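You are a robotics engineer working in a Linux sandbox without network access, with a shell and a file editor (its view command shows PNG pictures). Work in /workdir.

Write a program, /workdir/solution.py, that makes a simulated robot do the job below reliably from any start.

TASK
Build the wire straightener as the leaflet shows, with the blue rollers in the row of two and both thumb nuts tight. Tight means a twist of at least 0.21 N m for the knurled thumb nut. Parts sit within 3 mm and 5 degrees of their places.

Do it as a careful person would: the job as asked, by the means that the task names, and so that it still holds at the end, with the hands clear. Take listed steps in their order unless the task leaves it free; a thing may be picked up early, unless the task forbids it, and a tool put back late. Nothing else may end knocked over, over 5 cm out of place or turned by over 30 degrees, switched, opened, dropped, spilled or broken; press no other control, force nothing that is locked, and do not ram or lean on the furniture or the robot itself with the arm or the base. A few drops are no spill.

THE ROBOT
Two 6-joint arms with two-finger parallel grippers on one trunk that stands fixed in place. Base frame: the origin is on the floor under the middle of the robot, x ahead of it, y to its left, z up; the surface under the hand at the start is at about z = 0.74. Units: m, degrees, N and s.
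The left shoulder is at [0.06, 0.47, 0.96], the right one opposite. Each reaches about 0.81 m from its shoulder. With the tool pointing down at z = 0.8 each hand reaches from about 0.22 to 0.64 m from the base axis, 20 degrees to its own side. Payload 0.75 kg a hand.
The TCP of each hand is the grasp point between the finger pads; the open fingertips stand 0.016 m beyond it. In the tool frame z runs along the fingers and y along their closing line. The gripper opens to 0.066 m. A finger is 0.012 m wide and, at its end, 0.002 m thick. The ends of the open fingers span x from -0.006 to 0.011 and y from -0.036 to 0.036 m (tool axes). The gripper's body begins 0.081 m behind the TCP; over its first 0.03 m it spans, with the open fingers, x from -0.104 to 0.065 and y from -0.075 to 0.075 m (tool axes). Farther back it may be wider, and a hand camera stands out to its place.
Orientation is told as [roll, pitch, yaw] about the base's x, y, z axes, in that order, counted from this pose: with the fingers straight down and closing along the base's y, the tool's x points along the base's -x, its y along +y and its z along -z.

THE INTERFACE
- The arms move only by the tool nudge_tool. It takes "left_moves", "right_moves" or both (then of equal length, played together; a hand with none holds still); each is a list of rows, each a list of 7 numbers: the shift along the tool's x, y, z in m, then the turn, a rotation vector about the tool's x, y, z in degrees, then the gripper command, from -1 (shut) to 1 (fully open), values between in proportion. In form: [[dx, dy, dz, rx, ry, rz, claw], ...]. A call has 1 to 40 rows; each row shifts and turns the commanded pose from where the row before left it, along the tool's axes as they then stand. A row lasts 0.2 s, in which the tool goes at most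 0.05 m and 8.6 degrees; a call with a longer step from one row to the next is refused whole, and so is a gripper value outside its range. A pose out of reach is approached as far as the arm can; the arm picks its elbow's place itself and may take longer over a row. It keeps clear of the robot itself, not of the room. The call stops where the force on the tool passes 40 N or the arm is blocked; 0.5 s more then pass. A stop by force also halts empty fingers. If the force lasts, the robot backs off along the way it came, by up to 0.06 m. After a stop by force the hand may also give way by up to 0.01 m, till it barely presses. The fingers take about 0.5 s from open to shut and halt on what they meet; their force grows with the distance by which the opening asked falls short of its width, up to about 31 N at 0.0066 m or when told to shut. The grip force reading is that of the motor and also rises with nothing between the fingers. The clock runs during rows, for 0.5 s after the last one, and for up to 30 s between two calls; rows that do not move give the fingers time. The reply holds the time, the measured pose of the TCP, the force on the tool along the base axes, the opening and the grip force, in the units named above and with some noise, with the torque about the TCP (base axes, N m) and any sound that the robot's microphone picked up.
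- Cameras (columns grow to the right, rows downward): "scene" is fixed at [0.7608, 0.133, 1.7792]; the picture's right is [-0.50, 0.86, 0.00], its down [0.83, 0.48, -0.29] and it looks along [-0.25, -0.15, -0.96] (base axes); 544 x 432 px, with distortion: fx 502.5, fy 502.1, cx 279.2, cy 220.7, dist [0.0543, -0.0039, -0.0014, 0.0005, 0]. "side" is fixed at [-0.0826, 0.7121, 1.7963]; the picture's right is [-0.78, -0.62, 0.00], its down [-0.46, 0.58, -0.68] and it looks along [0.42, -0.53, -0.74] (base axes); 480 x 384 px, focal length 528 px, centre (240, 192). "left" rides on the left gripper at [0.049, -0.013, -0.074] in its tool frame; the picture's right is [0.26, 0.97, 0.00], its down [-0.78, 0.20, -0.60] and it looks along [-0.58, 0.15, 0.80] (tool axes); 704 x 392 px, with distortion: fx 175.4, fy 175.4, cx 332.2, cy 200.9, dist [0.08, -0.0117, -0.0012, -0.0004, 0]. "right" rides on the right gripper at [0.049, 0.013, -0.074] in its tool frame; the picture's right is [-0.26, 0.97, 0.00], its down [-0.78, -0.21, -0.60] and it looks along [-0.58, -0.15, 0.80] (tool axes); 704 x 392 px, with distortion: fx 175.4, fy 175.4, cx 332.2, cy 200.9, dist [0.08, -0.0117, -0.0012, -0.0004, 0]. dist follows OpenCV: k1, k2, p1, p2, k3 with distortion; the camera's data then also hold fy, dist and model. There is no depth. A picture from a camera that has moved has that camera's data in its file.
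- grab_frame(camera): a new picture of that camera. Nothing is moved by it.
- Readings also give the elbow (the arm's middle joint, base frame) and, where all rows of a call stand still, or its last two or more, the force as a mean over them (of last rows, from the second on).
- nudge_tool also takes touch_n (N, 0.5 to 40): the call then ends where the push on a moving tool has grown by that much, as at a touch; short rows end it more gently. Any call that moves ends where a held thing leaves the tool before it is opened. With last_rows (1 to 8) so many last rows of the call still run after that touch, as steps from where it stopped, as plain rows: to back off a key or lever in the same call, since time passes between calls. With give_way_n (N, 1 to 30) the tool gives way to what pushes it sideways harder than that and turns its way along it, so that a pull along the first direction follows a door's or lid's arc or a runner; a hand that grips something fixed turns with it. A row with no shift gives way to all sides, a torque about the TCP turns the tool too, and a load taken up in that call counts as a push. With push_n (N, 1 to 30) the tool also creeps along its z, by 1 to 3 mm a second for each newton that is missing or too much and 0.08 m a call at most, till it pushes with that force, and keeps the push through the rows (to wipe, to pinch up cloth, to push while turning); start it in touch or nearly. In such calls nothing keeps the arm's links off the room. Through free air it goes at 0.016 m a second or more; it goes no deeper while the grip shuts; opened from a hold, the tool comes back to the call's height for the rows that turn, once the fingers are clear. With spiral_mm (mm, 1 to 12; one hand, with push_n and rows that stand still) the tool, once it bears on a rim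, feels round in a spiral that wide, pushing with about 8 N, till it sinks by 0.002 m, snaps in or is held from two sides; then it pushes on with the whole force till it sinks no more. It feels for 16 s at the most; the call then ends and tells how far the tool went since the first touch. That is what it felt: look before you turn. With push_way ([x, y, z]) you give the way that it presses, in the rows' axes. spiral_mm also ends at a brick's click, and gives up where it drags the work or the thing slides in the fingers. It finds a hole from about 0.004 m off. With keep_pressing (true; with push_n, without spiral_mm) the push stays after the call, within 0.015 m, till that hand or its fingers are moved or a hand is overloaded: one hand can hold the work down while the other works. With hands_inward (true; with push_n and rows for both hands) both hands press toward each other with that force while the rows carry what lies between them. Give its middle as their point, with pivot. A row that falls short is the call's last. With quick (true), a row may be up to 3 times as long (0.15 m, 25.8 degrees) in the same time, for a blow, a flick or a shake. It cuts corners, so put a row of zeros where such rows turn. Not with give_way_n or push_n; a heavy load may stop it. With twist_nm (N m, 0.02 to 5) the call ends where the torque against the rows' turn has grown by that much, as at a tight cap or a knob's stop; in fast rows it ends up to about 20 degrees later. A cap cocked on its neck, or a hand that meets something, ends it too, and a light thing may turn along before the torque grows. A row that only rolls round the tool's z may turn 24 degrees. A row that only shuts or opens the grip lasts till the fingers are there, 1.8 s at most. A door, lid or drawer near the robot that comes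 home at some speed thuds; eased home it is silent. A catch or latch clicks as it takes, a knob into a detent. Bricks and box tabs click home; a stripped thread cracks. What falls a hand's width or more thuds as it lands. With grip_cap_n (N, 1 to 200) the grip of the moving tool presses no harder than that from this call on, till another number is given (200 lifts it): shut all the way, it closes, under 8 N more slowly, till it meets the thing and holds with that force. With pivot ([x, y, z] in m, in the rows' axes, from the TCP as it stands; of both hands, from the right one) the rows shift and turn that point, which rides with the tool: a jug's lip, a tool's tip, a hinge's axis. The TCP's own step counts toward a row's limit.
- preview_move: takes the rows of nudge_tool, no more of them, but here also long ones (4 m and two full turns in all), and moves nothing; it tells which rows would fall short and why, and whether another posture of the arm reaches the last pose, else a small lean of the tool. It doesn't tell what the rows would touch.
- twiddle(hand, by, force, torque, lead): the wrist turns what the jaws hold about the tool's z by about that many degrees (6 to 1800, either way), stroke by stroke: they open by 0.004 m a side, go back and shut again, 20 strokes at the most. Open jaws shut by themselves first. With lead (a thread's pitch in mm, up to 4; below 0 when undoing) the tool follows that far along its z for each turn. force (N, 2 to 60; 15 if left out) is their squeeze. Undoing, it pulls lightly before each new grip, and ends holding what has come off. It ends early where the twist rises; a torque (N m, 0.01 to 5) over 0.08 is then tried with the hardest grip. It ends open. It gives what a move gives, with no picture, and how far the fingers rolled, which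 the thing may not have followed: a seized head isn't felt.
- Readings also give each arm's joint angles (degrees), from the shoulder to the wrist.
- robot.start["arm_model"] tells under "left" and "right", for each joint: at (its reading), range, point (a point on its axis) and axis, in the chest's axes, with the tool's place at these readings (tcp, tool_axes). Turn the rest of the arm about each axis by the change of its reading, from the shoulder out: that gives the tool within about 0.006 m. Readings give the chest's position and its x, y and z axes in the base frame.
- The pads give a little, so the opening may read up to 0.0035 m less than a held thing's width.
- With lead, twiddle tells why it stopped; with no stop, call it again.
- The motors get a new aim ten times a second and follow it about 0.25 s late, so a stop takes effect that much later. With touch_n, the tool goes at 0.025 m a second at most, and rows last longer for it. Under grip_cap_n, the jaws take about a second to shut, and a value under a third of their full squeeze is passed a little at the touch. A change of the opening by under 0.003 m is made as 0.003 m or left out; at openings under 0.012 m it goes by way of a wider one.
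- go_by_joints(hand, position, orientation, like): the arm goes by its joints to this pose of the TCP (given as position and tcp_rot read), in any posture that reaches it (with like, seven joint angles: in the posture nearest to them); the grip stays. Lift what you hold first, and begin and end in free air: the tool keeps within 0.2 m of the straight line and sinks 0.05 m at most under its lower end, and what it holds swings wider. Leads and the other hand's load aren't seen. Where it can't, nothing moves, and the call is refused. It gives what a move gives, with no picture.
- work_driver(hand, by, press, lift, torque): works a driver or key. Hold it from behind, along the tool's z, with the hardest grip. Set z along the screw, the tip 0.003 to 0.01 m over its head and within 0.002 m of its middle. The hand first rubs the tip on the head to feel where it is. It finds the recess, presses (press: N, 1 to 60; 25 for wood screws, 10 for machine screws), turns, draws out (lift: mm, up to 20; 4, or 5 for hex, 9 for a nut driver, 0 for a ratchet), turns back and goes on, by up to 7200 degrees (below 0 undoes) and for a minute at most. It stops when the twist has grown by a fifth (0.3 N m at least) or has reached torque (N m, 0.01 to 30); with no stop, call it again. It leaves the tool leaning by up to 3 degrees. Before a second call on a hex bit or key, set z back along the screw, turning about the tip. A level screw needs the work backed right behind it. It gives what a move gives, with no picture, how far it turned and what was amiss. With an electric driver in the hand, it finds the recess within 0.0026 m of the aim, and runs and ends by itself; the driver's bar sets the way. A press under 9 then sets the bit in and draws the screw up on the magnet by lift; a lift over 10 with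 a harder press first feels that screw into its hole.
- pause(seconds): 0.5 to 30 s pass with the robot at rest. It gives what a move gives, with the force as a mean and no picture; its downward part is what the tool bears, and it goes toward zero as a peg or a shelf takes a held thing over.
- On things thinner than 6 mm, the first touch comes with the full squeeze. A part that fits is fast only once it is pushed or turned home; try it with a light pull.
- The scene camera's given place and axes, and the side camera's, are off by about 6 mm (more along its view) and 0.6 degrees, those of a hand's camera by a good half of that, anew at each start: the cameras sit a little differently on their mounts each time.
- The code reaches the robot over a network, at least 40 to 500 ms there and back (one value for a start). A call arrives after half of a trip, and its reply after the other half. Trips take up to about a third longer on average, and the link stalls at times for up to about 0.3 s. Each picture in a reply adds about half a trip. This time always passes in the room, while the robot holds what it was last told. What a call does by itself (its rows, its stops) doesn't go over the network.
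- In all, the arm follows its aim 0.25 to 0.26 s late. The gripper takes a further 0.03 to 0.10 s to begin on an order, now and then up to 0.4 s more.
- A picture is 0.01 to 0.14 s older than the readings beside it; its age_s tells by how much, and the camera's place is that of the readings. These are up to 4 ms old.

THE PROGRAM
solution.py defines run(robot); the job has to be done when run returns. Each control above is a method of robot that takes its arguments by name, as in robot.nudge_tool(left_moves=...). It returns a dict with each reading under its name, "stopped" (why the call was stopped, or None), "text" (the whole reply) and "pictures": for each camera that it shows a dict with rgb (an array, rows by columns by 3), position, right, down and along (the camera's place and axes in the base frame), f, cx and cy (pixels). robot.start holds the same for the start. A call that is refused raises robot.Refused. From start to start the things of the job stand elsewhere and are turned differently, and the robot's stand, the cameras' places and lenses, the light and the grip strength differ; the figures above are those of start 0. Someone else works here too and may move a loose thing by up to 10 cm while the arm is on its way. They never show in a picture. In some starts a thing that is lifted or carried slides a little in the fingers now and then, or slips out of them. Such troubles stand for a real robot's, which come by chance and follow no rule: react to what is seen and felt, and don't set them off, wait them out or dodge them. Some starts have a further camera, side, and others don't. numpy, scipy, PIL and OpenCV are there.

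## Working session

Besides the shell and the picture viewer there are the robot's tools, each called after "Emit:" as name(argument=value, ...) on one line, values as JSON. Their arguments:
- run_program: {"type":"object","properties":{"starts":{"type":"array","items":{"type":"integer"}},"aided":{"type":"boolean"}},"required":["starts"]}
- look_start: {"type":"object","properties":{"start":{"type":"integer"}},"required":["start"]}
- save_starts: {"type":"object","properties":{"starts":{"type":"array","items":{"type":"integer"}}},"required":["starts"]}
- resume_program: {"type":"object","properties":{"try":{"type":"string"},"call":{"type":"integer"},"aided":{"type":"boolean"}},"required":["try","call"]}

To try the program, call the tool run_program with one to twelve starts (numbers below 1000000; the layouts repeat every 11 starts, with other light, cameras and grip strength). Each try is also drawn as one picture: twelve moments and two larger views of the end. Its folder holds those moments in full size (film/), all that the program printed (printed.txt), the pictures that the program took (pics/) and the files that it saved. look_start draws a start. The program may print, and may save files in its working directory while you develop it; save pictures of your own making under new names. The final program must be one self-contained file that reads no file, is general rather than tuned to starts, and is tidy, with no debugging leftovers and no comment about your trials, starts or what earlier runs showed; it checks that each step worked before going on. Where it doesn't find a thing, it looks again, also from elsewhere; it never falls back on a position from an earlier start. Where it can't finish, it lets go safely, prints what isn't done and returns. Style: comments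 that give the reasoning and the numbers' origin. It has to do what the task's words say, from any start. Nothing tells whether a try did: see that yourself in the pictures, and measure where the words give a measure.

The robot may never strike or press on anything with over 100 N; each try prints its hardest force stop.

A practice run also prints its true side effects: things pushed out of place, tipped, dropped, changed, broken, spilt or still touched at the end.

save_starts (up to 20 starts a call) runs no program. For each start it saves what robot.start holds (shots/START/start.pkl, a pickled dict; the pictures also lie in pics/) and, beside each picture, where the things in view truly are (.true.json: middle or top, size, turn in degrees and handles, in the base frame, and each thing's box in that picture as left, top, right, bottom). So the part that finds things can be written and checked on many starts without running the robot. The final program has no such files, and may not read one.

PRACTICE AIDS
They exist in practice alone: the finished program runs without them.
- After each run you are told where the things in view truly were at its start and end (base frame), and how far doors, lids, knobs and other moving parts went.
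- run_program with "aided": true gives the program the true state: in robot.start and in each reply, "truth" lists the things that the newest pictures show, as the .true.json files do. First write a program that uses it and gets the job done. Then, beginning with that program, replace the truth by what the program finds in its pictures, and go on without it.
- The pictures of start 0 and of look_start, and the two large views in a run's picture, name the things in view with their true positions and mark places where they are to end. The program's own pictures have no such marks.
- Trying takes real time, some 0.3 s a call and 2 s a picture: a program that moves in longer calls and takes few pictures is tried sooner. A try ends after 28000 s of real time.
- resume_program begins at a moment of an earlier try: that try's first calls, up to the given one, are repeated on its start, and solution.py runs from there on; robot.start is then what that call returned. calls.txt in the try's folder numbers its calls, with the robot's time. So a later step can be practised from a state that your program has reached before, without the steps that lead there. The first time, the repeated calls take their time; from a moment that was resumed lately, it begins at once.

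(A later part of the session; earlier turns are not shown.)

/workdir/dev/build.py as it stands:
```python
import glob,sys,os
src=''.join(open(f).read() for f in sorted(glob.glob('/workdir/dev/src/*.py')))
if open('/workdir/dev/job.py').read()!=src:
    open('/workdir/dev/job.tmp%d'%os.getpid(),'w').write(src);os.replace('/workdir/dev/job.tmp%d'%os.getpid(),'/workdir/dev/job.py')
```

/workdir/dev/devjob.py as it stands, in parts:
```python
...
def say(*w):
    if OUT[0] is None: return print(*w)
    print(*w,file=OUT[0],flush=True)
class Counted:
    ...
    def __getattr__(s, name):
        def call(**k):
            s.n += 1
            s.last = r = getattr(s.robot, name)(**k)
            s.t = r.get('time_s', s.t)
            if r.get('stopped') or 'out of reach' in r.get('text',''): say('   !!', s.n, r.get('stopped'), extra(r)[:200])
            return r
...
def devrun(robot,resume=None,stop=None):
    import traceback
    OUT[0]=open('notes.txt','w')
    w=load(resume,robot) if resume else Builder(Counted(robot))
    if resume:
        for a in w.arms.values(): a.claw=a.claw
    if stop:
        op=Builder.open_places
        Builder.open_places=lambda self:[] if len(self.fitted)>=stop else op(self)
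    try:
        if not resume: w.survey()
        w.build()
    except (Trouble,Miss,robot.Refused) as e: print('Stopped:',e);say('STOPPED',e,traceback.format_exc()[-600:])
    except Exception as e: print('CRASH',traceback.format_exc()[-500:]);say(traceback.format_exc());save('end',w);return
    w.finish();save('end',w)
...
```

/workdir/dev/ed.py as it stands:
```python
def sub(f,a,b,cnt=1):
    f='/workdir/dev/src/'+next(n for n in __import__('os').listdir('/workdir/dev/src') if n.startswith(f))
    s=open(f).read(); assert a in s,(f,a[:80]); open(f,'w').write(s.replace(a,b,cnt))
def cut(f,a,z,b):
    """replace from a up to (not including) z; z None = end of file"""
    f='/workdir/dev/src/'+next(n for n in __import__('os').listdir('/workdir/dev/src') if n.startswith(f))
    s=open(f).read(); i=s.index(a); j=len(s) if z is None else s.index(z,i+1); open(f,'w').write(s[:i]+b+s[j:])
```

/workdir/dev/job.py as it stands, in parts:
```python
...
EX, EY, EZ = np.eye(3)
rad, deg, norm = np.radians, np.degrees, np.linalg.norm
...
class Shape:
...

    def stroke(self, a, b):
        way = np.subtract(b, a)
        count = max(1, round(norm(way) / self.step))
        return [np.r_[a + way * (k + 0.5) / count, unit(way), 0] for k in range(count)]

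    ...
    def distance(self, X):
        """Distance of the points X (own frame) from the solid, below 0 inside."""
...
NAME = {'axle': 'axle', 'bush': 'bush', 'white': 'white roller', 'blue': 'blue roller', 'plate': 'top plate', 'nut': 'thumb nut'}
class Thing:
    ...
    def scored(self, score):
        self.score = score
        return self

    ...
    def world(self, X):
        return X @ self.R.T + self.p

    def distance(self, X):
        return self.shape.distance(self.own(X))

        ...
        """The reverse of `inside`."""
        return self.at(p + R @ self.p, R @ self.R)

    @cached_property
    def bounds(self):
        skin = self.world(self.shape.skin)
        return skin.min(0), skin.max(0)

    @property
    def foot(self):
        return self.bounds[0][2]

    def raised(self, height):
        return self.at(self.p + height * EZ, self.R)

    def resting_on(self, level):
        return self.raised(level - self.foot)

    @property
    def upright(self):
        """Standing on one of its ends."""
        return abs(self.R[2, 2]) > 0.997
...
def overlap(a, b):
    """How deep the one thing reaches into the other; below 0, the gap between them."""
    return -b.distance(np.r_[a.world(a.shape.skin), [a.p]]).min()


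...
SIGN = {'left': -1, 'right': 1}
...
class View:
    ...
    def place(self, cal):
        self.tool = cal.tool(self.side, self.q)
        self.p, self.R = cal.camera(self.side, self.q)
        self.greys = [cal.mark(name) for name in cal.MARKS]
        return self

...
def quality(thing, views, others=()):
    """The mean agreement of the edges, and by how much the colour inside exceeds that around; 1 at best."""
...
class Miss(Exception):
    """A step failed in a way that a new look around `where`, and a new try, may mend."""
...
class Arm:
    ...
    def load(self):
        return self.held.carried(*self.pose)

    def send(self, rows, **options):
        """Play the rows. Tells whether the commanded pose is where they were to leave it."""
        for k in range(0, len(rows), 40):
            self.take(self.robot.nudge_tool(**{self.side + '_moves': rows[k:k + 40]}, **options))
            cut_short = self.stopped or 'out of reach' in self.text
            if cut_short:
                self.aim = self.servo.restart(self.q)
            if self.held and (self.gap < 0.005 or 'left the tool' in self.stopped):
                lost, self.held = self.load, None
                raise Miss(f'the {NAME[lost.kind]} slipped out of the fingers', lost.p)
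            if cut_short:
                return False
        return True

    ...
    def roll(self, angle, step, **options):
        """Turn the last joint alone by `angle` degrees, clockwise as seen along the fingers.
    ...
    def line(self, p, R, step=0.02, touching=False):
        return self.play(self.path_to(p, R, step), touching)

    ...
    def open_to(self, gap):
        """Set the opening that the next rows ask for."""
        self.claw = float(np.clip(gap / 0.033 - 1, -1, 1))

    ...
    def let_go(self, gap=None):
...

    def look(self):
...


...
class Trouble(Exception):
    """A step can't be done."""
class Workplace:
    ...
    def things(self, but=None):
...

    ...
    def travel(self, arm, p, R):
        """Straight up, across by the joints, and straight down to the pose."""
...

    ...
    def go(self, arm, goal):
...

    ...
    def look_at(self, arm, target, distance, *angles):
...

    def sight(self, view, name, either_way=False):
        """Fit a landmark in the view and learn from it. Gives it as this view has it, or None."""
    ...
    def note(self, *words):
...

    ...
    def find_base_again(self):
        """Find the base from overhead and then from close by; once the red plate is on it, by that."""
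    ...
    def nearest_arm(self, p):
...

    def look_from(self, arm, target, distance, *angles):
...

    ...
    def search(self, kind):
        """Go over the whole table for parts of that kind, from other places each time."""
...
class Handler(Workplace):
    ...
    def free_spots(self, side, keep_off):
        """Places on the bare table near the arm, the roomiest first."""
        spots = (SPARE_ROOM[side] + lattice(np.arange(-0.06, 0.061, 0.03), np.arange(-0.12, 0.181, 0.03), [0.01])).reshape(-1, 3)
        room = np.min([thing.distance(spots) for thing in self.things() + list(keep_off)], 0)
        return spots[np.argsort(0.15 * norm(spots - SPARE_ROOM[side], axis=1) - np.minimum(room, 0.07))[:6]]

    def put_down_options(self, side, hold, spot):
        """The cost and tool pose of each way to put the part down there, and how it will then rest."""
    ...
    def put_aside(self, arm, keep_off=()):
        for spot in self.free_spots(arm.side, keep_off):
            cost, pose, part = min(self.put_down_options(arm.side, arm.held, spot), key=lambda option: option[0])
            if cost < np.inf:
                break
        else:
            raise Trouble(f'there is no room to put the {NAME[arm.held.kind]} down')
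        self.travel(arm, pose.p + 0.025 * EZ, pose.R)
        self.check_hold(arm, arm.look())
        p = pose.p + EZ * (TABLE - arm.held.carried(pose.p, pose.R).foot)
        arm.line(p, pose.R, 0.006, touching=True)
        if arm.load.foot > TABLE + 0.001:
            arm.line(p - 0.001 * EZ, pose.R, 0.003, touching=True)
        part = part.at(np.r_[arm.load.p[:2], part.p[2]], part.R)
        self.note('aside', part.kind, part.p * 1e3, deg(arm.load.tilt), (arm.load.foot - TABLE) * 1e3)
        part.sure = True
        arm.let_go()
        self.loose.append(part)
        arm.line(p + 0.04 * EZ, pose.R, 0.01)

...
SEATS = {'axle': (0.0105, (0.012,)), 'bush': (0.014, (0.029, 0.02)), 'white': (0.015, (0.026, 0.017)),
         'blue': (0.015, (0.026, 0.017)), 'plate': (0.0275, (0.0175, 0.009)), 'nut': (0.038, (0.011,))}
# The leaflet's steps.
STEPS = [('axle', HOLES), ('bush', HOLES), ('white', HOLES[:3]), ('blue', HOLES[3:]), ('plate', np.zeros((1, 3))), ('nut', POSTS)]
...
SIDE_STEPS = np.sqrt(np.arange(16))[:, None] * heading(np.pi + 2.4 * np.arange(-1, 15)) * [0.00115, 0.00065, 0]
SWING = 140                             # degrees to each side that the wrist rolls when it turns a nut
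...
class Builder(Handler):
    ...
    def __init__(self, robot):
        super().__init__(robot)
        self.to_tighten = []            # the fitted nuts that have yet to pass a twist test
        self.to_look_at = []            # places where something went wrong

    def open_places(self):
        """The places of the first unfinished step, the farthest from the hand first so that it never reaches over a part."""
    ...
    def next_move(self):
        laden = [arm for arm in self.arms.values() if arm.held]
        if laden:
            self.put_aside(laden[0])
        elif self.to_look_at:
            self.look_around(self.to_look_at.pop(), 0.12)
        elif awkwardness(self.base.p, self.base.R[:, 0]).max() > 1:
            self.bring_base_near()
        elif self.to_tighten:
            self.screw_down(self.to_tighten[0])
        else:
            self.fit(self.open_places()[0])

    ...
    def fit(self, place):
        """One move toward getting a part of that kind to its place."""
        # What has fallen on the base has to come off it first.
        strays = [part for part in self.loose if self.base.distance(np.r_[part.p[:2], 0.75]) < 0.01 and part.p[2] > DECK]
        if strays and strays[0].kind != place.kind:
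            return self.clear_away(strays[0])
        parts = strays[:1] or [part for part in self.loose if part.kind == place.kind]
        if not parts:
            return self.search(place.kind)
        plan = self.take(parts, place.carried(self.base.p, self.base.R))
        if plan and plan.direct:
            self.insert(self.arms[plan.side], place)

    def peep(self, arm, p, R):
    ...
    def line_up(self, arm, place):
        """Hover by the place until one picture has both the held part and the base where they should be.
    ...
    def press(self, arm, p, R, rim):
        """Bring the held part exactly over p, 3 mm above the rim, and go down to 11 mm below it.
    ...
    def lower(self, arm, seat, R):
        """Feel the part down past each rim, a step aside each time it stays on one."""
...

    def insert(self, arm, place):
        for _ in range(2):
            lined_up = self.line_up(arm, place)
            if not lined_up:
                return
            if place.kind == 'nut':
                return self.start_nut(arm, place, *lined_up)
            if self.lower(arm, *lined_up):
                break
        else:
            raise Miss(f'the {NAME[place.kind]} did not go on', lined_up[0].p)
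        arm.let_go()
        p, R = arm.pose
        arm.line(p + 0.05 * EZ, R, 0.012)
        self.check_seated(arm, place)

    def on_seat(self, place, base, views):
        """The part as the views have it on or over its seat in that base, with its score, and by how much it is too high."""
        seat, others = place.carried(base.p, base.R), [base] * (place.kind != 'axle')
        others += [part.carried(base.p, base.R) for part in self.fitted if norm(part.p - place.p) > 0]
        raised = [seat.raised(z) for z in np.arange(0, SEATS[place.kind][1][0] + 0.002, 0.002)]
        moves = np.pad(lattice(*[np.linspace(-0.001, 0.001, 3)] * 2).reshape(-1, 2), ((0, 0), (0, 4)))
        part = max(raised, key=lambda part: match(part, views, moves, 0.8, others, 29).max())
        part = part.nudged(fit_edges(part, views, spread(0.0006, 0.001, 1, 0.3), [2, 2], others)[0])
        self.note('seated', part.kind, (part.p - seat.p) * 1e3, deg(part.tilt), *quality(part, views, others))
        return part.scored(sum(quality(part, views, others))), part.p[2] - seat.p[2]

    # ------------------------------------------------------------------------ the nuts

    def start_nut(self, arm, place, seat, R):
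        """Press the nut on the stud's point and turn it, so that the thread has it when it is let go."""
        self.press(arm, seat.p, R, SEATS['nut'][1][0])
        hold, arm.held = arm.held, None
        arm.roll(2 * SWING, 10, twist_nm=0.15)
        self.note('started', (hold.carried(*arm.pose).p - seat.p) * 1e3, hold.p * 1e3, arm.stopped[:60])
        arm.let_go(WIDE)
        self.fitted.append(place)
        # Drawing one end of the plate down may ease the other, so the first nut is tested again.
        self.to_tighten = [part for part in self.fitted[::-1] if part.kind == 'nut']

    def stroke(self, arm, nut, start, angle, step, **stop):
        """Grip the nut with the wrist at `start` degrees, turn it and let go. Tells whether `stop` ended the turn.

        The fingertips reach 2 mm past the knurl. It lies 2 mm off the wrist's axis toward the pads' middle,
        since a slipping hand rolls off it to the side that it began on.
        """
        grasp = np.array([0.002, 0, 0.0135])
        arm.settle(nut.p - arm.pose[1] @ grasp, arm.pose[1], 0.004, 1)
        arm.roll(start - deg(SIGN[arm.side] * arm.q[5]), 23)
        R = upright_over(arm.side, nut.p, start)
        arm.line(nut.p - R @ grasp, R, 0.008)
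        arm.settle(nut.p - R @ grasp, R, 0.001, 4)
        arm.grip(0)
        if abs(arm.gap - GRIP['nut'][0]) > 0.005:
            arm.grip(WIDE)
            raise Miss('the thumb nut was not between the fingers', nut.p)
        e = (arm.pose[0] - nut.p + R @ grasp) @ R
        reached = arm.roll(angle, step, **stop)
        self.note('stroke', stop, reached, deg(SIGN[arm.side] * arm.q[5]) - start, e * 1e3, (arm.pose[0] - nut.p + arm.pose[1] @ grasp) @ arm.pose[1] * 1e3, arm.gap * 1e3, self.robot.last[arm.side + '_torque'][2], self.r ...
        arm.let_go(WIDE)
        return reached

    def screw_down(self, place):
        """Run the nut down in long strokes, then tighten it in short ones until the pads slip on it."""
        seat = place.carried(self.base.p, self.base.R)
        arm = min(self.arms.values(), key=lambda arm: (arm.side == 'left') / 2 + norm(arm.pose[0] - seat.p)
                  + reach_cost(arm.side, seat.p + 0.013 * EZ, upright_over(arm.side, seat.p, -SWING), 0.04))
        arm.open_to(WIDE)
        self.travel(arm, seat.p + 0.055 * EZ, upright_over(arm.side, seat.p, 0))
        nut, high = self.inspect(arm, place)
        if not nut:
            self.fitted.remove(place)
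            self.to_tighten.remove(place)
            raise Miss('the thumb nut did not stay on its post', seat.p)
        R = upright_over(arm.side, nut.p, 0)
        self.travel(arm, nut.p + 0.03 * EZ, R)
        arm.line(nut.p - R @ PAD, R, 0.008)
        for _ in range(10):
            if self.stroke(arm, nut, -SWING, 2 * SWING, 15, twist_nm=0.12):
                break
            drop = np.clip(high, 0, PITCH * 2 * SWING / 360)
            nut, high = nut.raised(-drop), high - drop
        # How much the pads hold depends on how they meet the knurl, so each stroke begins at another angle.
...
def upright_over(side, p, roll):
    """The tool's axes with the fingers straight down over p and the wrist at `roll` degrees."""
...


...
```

```bash
cd /workdir/dev; python3 - <<'E'
from ed import *
sub('h_','part.scored(sum(quality(part, views, others)))','part.scored(quality(part, views, others)[0])')
sub('h_','''    # ------------------------------------------------------------------------ the nuts''','''    def inspect(self, arm, place):
        """The part on or over that seat, or None, and by how much it is too high.

        Unless all looks well from where the hand is, it looks from three more sides.
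        """
        # Half way between how well the edges fit a part that is there and an empty seat; steel on the base shows least.
        enough = 0.33 if place.kind == 'axle' else 0.52
        view = arm.look()
        base = self.sight(view, 'base')
        if base:
            part, high = self.on_seat(place, base, [view])
            if part.score > enough + 0.05 and (high < 0.004 or place.kind == 'nut'):
                return part, high
        for lost in (False, True):
            if lost:
                self.find_base_again()
            views = self.look_from(arm, self.base.world(place.p), 0.15, (-35, 30, -40), (0, 35, 0), (35, 30, 40))
            if any([self.sight(view, 'base') for view in views]):
                break
        part, high = self.on_seat(place, self.base, [each.place(self.cal) for each in views or [view]])
        return part if part.score > enough else None, high

    def take_stock(self, arm, place):
        """Count a part as fitted if the pictures have it on that seat; stuck higher up, it is loose. Gives the part."""
        part, high = self.inspect(arm, place)
        self.fitted = [other for other in self.fitted if norm(other.p - place.p) > 0]
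        if part and (high < 0.004 or place.kind == 'nut'):
            self.fitted.append(place)
        elif part:
            part.sure = True
            self.loose = [other for other in self.loose if norm(other.p - part.p) > 0.008] + [part]
        if place.kind == 'nut':
            # Drawing one end of the plate down may ease the other, so the first nut is tested again.
            self.to_tighten = [other for other in self.fitted[::-1] if other.kind == 'nut']
        return part

    def check_place(self, place):
        arm, p = self.nearest_arm(self.base.p), self.base.world(place.p)
        arm.open_to(0.066)
        self.look_at(arm, p, 0.15, 0, 20)
        return self.take_stock(arm, place)

    # ------------------------------------------------------------------------ the nuts''')
cut('h_','    def insert(self','    def on_seat','''    def insert(self, arm, place):
        for _ in range(2):
            lined_up = self.line_up(arm, place)
            if not lined_up:
                return
            if self.start_nut(arm, *lined_up) if place.kind == 'nut' else self.lower(arm, *lined_up):
                break
        else:
            # The seat may be taken already, or what is meant to be under it may be out of place.
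            below = [part for part in self.fitted if part.kind in UNDER[place.kind] and (
                place.kind == 'plate' or norm((part.p - place.p)[:2]) < 0.01)]
            self.to_check = [place] + below
            raise Miss(f'the {NAME[place.kind]} did not go on', lined_up[0].p)
        arm.let_go()
        p, R = arm.pose
        arm.line(p + 0.05 * EZ, R, 0.012)
        if not self.take_stock(arm, place):
            raise Miss(f'the {NAME[place.kind]} is not on its seat', lined_up[0].p)

''')
cut('h_','    def start_nut','    def stroke','''    def start_nut(self, arm, seat, R):
        """Press the nut on the stud's point and turn it, so that the thread has it when it is let go."""
        rim = SEATS['nut'][1][0]
        # Where it finds the stud, its chamfer sinks 2 to 4 mm over the point; beside it, it sinks on.
        if not rim - 0.007 < self.press(arm, seat.p, R, rim) < rim + 0.001:
            return False
        arm.roll(2 * SWING, 10, twist_nm=0.15)
        self.note('started', (arm.load.p - seat.p) * 1e3, arm.held.p * 1e3, arm.stopped[:60])
        return True

''')
cut('h_','''        nut, high = self.inspect(arm, place)
        if not nut:''','''        R = upright_over(arm.side, nut.p, 0)''','''        nut, high = self.inspect(arm, place)
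        if not nut:
            self.to_check.append(place)
            raise Miss('the thumb nut did not stay on its post', seat.p)
''')
sub('h_','''        self.to_look_at = []            # places where something went wrong
''','''        self.to_look_at = []            # spots where something went wrong
        self.to_check = []              # seats that may not be as they are thought to be
''')
sub('h_','''        elif self.to_look_at:
''','''        elif self.to_check:
            self.check_place(self.to_check.pop(0))
        elif self.to_look_at:
''')
sub('h_','''# The leaflet's steps.''','''UNDER = {'axle': (), 'bush': ('axle',), 'white': ('bush',), 'blue': ('bush',), 'plate': ('white', 'blue'), 'nut': ()}
# The leaflet's steps.''')
sub('h_','''        if not parts:
            return self.search(place.kind)
''','''        if not parts:
            # One that was not seen on its seat may be there all the same.
            if not any(self.check_place(each) for each in self.open_places()):
                self.search(place.kind)
            return
''')
cut('h_','''        for spot in self.free_spots(arm.side, keep_off):''','''        self.travel(arm, pose.p + 0.025''','''        for spot in self.free_spots(arm.side, keep_off):
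            cost, pose, part = min(self.put_down_options(arm.side, arm.held, spot), key=lambda option: option[0])
            if cost < np.inf and all(overlap(part, thing) < -0.005 for thing in self.things()):
                break
        else:
            raise Trouble(f'there is no room to put the {NAME[arm.held.kind]} down')
''')
sub('h_','np.minimum(room, 0.07))[:6]]','np.minimum(room, 0.07))]')
sub('h_',"        part.sure = True\n        arm.let_go()","        part.sure = part.kind != 'plate'\n        arm.let_go()")
E
grep -n "def overlap" -A3 src/b_shapes.py; python3 build.py; python3 -m pyflakes job.py 2>&1 | head; sed -n '/def screw_down/,/^def upright/p' src/h_build.py | head -20
```

```text
200:def overlap(a, b):
201-    """How deep the one thing reaches into the other; below 0, the gap between them."""
202-    return -b.distance(np.r_[a.world(a.shape.skin), [a.p]]).min()
203-
python3.13: No module named pyflakes
    def screw_down(self, place):
        """Run the nut down in long strokes, then tighten it in short ones until the pads slip on it."""
        seat = place.carried(self.base.p, self.base.R)
        arm = min(self.arms.values(), key=lambda arm: (arm.side == 'left') / 2 + norm(arm.pose[0] - seat.p)
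                  + reach_cost(arm.side, seat.p + 0.013 * EZ, upright_over(arm.side, seat.p, -SWING), 0.04))
        arm.open_to(WIDE)
        self.travel(arm, seat.p + 0.055 * EZ, upright_over(arm.side, seat.p, 0))
        nut, high = self.inspect(arm, place)
        if not nut:
            self.to_check.append(place)
            raise Miss('the thumb nut did not stay on its post', seat.p)
        R = upright_over(arm.side, nut.p, 0)
        self.travel(arm, nut.p + 0.03 * EZ, R)
        arm.line(nut.p - R @ PAD, R, 0.008)
        for _ in range(10):
            if self.stroke(arm, nut, -SWING, 2 * SWING, 15, twist_nm=0.12):
                break
            drop = np.clip(high, 0, PITCH * 2 * SWING / 360)
            nut, high = nut.raised(-drop), high - drop
        # How much the pads hold depends on how they meet the knurl, so each stroke begins at another angle.
```

```bash
cd /workdir/dev; python3 - <<'E'
from ed import *
sub('b_','''    return -b.distance(np.r_[a.world(a.shape.skin), [a.p]]).min()
''','''    return -b.distance(np.r_[a.world(a.shape.skin), [a.p]]).min()
''')
sub('h_','all(overlap(part, thing) < -0.005 for thing in self.things())','all(max(overlap(part, thing), overlap(thing, part)) < -0.005 for thing in self.things())')
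cut('h_','    def start_nut','    def stroke','''    def start_nut(self, arm, seat, R):
        """Press the nut on the stud's point and turn it, so that the thread has it when it is let go."""
        rim = SEATS['nut'][1][0]
        for step in SIDE_STEPS[:6]:
            if self.press(arm, seat.p + step, R, rim) < rim - 0.008:       # it has gone past the stud
                break
            arm.roll(2 * SWING, 10, twist_nm=0.15)
            self.note('started', (arm.load.p - seat.p) * 1e3, arm.held.p * 1e3, arm.stopped[:60])
            # The chamfers and that much of a turn let it down by over 3 mm.
            if arm.load.p[2] - seat.p[2] < rim - 0.0015:
                return True
            arm.roll(-SWING - arm.wrist, 15)
        return False

''')
sub('e_','''    def send(self''','''    @property
    def wrist(self):
        """The last joint's angle in degrees, clockwise as seen along the fingers."""
        return deg(SIGN[self.side] * self.q[5])

    def send(self''')
sub('h_','arm.roll(start - deg(SIGN[arm.side] * arm.q[5]), 23)','arm.roll(start - arm.wrist, 23)')
sub('h_','deg(SIGN[arm.side] * arm.q[5]) - start','arm.wrist - start')
cut('h_','''            # The seat may be taken already''','''            raise Miss(f'the {NAME[place.kind]} did not''','''            self.to_check.append(place)
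''')
sub('h_','self.check_place(self.to_check.pop(0))','self.audit(self.to_check.pop())')
sub('h_','''    # ------------------------------------------------------------------------ the nuts''','''    def audit(self, place):
        """A seat that gave trouble may be taken already, or what belongs under it may be out of place."""
        if not self.check_place(place):
            for part in list(self.fitted):
                if part.kind in UNDER[place.kind] and (place.kind == 'plate' or norm((part.p - place.p)[:2]) < 0.01):
                    self.check_place(part)

    # ------------------------------------------------------------------------ the nuts''')
E
python3 build.py; cat > ../solution.py <<'E'
import sys
sys.path.insert(0,'/workdir/dev')
from devjob import *
def run(robot):
    del STEPS[:4]
    devrun(robot,'/workdir/runs/017_start8/cp149.pkl')
E
python3 - <<'E'
s=open('/workdir/dev/devjob.py').read()
s=s.replace("        for a in w.arms.values(): a.claw=a.claw","        w.__dict__.setdefault('to_check',[])")
s=s.replace("if r.get('stopped') or 'out of reach' in r.get('text',''): say(","if (r.get('stopped') and 'torque grew' not in r['stopped']) or 'out of reach' in r.get('text',''): say(")
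open('/workdir/dev/devjob.py','w').write(s)
E
ls -l --time-style=full-iso ../runs/017_start*/solution.py ../runs/017_start*/end.pkl ../runs/016_start*/{solution.py,film.png} | awk '{print $7,$9}'
```

```text
00:00:00.000000000 ../runs/016_start10/film.png
12:16:12.070740326 ../runs/016_start10/solution.py
00:00:00.000000000 ../runs/016_start29/film.png
12:16:14.016139565 ../runs/016_start29/solution.py
13:44:45.071913753 ../runs/017_start11/end.pkl
13:24:28.915149551 ../runs/017_start11/solution.py
14:02:17.735221289 ../runs/017_start27/end.pkl
13:24:28.743718195 ../runs/017_start27/solution.py
13:43:07.481578292 ../runs/017_start29/end.pkl
13:24:27.879408577 ../runs/017_start29/solution.py
13:47:05.664256171 ../runs/017_start8/end.pkl
13:24:29.115999410 ../runs/017_start8/solution.py
```

Emit:
resume_program(try="017_start8", call=149)

```text
start 8: the program ran to its end; ended at 714 s after 254 calls; force stops 0; side effects: none; picture: runs/023_start8/film.png
truly, at the start (base frame, m): straightener base middle [0.572, -0.053, 0.77], turned 130.0 degrees; steel axle middle [0.644, 0.285, 0.762], turned -46.0 degrees; flanged bronze bush middle [0.404, 0.292, 0.749], turned -89.0 degrees; white guide roller middle [0.534, -0.235, 0.766], turned 157.0 degrees; steel axle middle [0.509, 0.111, 0.762], turned 144.0 degrees; flanged bronze bush middle [0.594, 0.136, 0.768], turned 12.0 degrees; white guide roller middle [0.47, -0.304, 0.766], turned 172.0 degrees; steel axle middle [0.552, 0.425, 0.748], turned 144.0 degrees; flanged bronze bush middle [0.59, 0.336, 0.768], turned 7.0 degrees; white guide roller middle [0.533, -0.375, 0.766], turned 52.0 degrees; steel axle middle [0.595, 0.393, 0.762], turned 174.0 degrees; flanged bronze bush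 middle [0.549, 0.196, 0.768], turned -14.0 degrees; blue guide roller middle [0.532, -0.484, 0.758], turned 0.0 degrees; steel axle middle [0.644, 0.138, 0.762], turned -86.0 degrees; flanged bronze bush middle [0.462, 0.092, 0.75], turned -5.0 degrees; blue guide roller middle [0.421, -0.237, 0.758], turned 116.0 degrees
truly, at the end (base frame, m): straightener base middle [0.352, -0.054, 0.77], turned 166.0 degrees; steel axle middle [0.644, 0.285, 0.762], turned -46.0 degrees; flanged bronze bush middle [0.404, 0.292, 0.749], turned -89.0 degrees; white guide roller middle [0.534, -0.235, 0.766], turned 157.0 degrees; steel axle middle [0.509, 0.111, 0.762], turned 144.0 degrees; flanged bronze bush middle [0.594, 0.136, 0.768], turned 12.0 degrees; white guide roller middle [0.47, -0.304, 0.766], turned 172.0 degrees; steel axle middle [0.552, 0.425, 0.748], turned 144.0 degrees; flanged bronze bush middle [0.59, 0.336, 0.768], turned 7.0 degrees; white guide roller middle [0.533, -0.375, 0.766], turned 52.0 degrees; steel axle middle [0.595, 0.393, 0.762], turned 174.0 degrees; flanged bronze bush middle [0.549, 0.196, 0.768], turned -14.0 degrees; blue guide roller middle [0.532, -0.484, 0.758], turned 0.0 degrees; steel axle middle [0.644, 0.138, 0.762], turned -86.0 degrees; flanged bronze bush middle [0.462, 0.092, 0.75], turned -5.0 degrees; blue guide roller middle [0.421, -0.237, 0.758], turned 116.0 degrees
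The straightener is built and both thumb nuts are tight.
```

```bash
cd /workdir; grep -v " sight " runs/023_start8/notes.txt | cut -c1-150 | head -80; cat runs/023_start8/printed.txt | tail
```

```text
== cp 149 t0 fitted 1 cpu 1
149 t0 plan nut [ 478.5 -436.5  765.3] 0.12 True 1.86 right -0.00 True
151 t269 again nut [ 478.2 -436.1  766.1] [-0.3  0.4  0.7] 0.10 0.91 0.65
153 t273 gripped 27 [-0.2  0.5 -0.6]
155 t280 hold 0.79 [ 0.3 -0.1  1. ] [ 0.   1.5 -0. ]
155 t280 hover [ 0.6 -0.1 -0.8] 0.99
161 t290 peck 11.00 [ 0.2  0.5 16.1] [1.2 0.5 8.7]
162 t296 started [0.6 0.7 7.4] [ 1.2 -0.1 11.4] 
166 t300 seated nut [ 0.  -0.6  7.6] 0.21 0.89 0.74
== cp 166 t300 fitted 2 cpu 1
168 t306 seated nut [0.4 0.2 8.4] 1.43 0.87 0.73
178 t323 stroke {'twist_nm': 0.12} False 282 [ 0.  -0.2 -0.3] [ 0.3 -0.6  0.3] 27 0.04 27
187 t340 stroke {'twist_nm': 0.12} False 282 [-0.3  0.1 -0.8] [-0.9 -0.8  0.1] 27 0.04 27
194 t354 stroke {'twist_nm': 0.12} False 282 [ 0.8  1.  -0.1] [ 0.5 -0.8  1. ] 27 0.03 27
200 t367 stroke {'twist_nm': 0.12} False 282 [0.4 0.6 0.6] [-0.3 -0.8  1.1] 27 0.10 27
207 t384 stroke {'twist_nm': 0.12} False 282 [ 1.3  0.3 -0.7] [ 1.6 -0.4  0. ] 27 0.07 27
214 t398 stroke {'twist_nm': 0.12} False 282 [1.1 0.4 0.3] [ 0.9 -0.5  1. ] 27 0.07 27
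222 t414 stroke {'twist_nm': 0.12} True 221 [0.3 0.5 0.8] [ 2.2 -1.6  1.5] 27 -0.18 27
230 t427 stroke {'twist_nm': 0.23} True 17.16 [-0.3  0.8  0. ] [0.5 0.6 0. ] 27 -0.07 27
238 t438 stroke {} False 32 [-0.5  0.5  1.2] [ 1.2 -0.2  1. ] 27 0.17 27
248 t451 stroke {} False 32 [ 0.3  0.5 -0.1] [ 0.4 -0.4 -0.3] 27 0.19 27
254 t459 stroke {} False 31 [-0.2  0.2 -0.1] [-0.7 -0.4 -0.3] 27 0.24 27
258 t464 seated nut [ 0.3 -0.1  2.6] 0.19 0.85 0.73
== cp 258 t464 fitted 2 cpu 1
258 t464 plan nut [ 470.  -376.5  765.3] 0.35 True 1.86 right -0.00 True
260 t467 again nut [ 469.2 -376.1  765.7] [-0.8  0.4  0.3] 0.31 0.91 0.64
264 t473 gripped 27 [ 1.  -0.1 -0.3]
266 t480 hold 0.72 [-0.7 -0.2  1. ] [-0.1  0.1  0. ]
266 t480 hover [-1.1  0.4 -3.2] 0.36
270 t487 peck 11.00 [-0.1 -0.6 14.2] [-0.5  0.9  8.1]
271 t495 started [-0.9  0.6  6.8] [ 1.5 -0.2 11.7] 
275 t499 seated nut [ 0.3 -0.2  7.8] 0.46 0.85 0.71
== cp 275 t499 fitted 3 cpu 2
277 t505 seated nut [0.6 0.6 8.1] 0.79 0.85 0.78
284 t519 stroke {'twist_nm': 0.12} False 282 [ 0.5 -0.4 -0.7] [ 1.3 -1.1 -0.1] 27 0.06 27
291 t533 stroke {'twist_nm': 0.12} False 282 [-0.3 -0.3  0.2] [ 0.8 -1.3  0.8] 27 0.06 27
297 t546 stroke {'twist_nm': 0.12} False 282 [-0.4 -0.1 -0.2] [ 0.5 -1.3  0.3] 27 0.05 27
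303 t561 stroke {'twist_nm': 0.12} False 282 [0.3 0.1 0.5] [ 1.2 -1.7  1.4] 27 0.07 27
309 t573 stroke {'twist_nm': 0.12} False 282 [-0.2  0.2  0.3] [ 1.1 -1.7  0.7] 27 0.04 27
316 t589 stroke {'twist_nm': 0.12} False 282 [ 0.2 -0.   0.5] [ 1.1 -1.7  1.5] 26 0.05 27
322 t603 stroke {'twist_nm': 0.12} True 215 [0.1 0.  0.1] [ 3.3 -1.3  0.6] 27 -0.07 26
331 t617 stroke {'twist_nm': 0.23} True 17.25 [-0.9  1.2  0.4] [-0.5  1.5  0.4] 27 -0.05 27
337 t626 stroke {} False 31 [-0.3  1.4  0.5] [0.7 1.  0.1] 27 0.19 27
343 t634 stroke {} False 32 [0.1 1.3 1.6] [0.8 1.1 1.6] 27 0.22 27
350 t643 stroke {} False 31 [-0.4  0.9 -0.6] [ 1.2  0.8 -0.7] 27 0.23 27
354 t647 seated nut [0.6 0.7 1.1] 0.55 0.85 0.81
== cp 354 t647 fitted 3 cpu 2
356 t650 seated nut [ 0.3 -0.   2.3] 0.18 0.85 0.72
366 t664 stroke {'twist_nm': 0.12} True 8.43 [ 0.3 -0.3 -0.3] [ 2.3 -0.1 -0.3] 27 -0.27 27
376 t676 stroke {'twist_nm': 0.23} True 4.86 [-0.4  0.2  0.7] [-0.   0.3  0.7] 26 -0.17 27
384 t686 stroke {} False 31 [0.3 0.2 0.4] [5.8 0.1 0.6] 26 0.35 26
391 t696 stroke {} False 32 [0.4 0.3 0.5] [1.3 0.3 0.5] 26 0.26 27
398 t706 stroke {} False 32 [0.4 0.4 1.4] [0.6 0.2 1.1] 26 0.19 27
402 t710 seated nut [ 0.2 -0.1  2.8] 0.12 0.85 0.72
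The straightener is built and both thumb nuts are tight.
```

```bash
cd /workdir; cat solution.py; ls runs | tail -5; wc -l dev/src/*.py; cat dev/build.py; cat dev/devjob.py
```

```text
import sys
sys.path.insert(0,'/workdir/dev')
from devjob import *
def run(robot):
    del STEPS[:4]
    devrun(robot,'/workdir/runs/017_start8/cp149.pkl')
019_start8
020_start8
021_start8
022_start8
023_start8
    78 dev/src/a_geometry.py
   204 dev/src/b_shapes.py
   158 dev/src/c_kinematics.py
   429 dev/src/d_vision.py
   166 dev/src/e_arm.py
   199 dev/src/f_room.py
   372 dev/src/g_job.py
   551 dev/src/h_build.py
     8 dev/src/i_run.py
  2165 total
import glob,sys,os
src=''.join(open(f).read() for f in sorted(glob.glob('/workdir/dev/src/*.py')))
if open('/workdir/dev/job.py').read()!=src:
    open('/workdir/dev/job.tmp%d'%os.getpid(),'w').write(src);os.replace('/workdir/dev/job.tmp%d'%os.getpid(),'/workdir/dev/job.py')
import sys,pickle,time
sys.path.insert(0,'/workdir/dev')
import job
from job import *
np.set_printoptions(suppress=True,linewidth=200,precision=1)
LOG=[]
OUT=[None]
def say(*w):
    if OUT[0] is None: return print(*w)
    print(*w,file=OUT[0],flush=True)
class Counted:
    def __init__(s, robot, n=0): s.__dict__.update(robot=robot, n=n, start=robot.start, Refused=robot.Refused, last=robot.start, t=0)
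    def __getattr__(s, name):
        def call(**k):
            s.n += 1
            s.last = r = getattr(s.robot, name)(**k)
            s.t = r.get('time_s', s.t)
            if (r.get('stopped') and 'torque grew' not in r['stopped']) or 'out of reach' in r.get('text',''): say('   !!', s.n, r.get('stopped'), extra(r)[:200])
            return r
        return call
def extra(r): return ' | '.join(l for l in r['text'].split('\n') if not l.startswith(('left_', 'right_', 'chest', 'time_s')) and 'joints allow' not in l)
def fmt(w):
    if isinstance(w,(float,np.floating)): return '%.2f'%w if abs(w)<20 else '%.0f'%w
    return str(w)
def note(self,*w): say('%d t%.0f'%(self.robot.n,self.robot.t),*map(fmt,w))
Workplace.note=note
_look=Arm.look
def look(self):
    v=_look(self);v.n=self.robot.n;v.truth=self.robot.last.get('truth')
    LOG.append(dict(n=v.n,side=self.side,gap=self.gap,truth=v.truth,x=self.cal.x.copy(),held=self.held and (self.held.kind,self.held.p,self.held.R)));return v
Arm.look=look
def _red(self): return (_shape,(next((k for k,s in SHAPES.items() if s is self),None) or self.rounds,))
def _shape(k): return SHAPES[k] if isinstance(k,str) else Shape(k,step=.02)
Shape.__reduce__=_red
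def save(name,w):
    r=w.robot;w.robot=None
    for a in w.arms.values(): a.robot=None
    pickle.dump((r.n,w),open(name+'.pkl','wb'));w.robot=r
    for a in w.arms.values(): a.robot=r
    pickle.dump(LOG,open('log.pkl','wb'))
def load(path,robot=None):
    n,w=pickle.load(open(path,'rb'))
    if robot:
        w.robot=Counted(robot,n)
        for a in w.arms.values(): a.robot=w.robot
    return w
def note(self,*w):
    if w[0]=='checkpoint':
        save('cp%d'%self.robot.n,self);say('== cp',self.robot.n,'t%.0f'%self.robot.t,'fitted',len(self.fitted),'cpu %.0f'%time.process_time());return
    say('%d t%.0f'%(self.robot.n,self.robot.t),*map(fmt,w))
Workplace.note=note
def devrun(robot,resume=None,stop=None):
    import traceback
    OUT[0]=open('notes.txt','w')
    w=load(resume,robot) if resume else Builder(Counted(robot))
    if resume:
        w.__dict__.setdefault('to_check',[])
    if stop:
        op=Builder.open_places
        Builder.open_places=lambda self:[] if len(self.fitted)>=stop else op(self)
    try:
        if not resume: w.survey()
        w.build()
    except (Trouble,Miss,robot.Refused) as e: print('Stopped:',e);say('STOPPED',e,traceback.format_exc()[-600:])
    except Exception as e: print('CRASH',traceback.format_exc()[-500:]);say(traceback.format_exc());save('end',w);return
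    w.finish();save('end',w)
MOVES=[]
_learn=Servo.learn
def learn(self,q,ways,error):
    MOVES.append(dict(side=self.side,q=q,ways=ways,error=error,aim=self.aim_for(q,ways),x=self.x.copy(),origin=self.origin));_learn(self,q,ways,error)
Servo.learn=learn
_save=save
def save(name,w): _save(name,w);pickle.dump(MOVES,open('moves.pkl','wb'))
```

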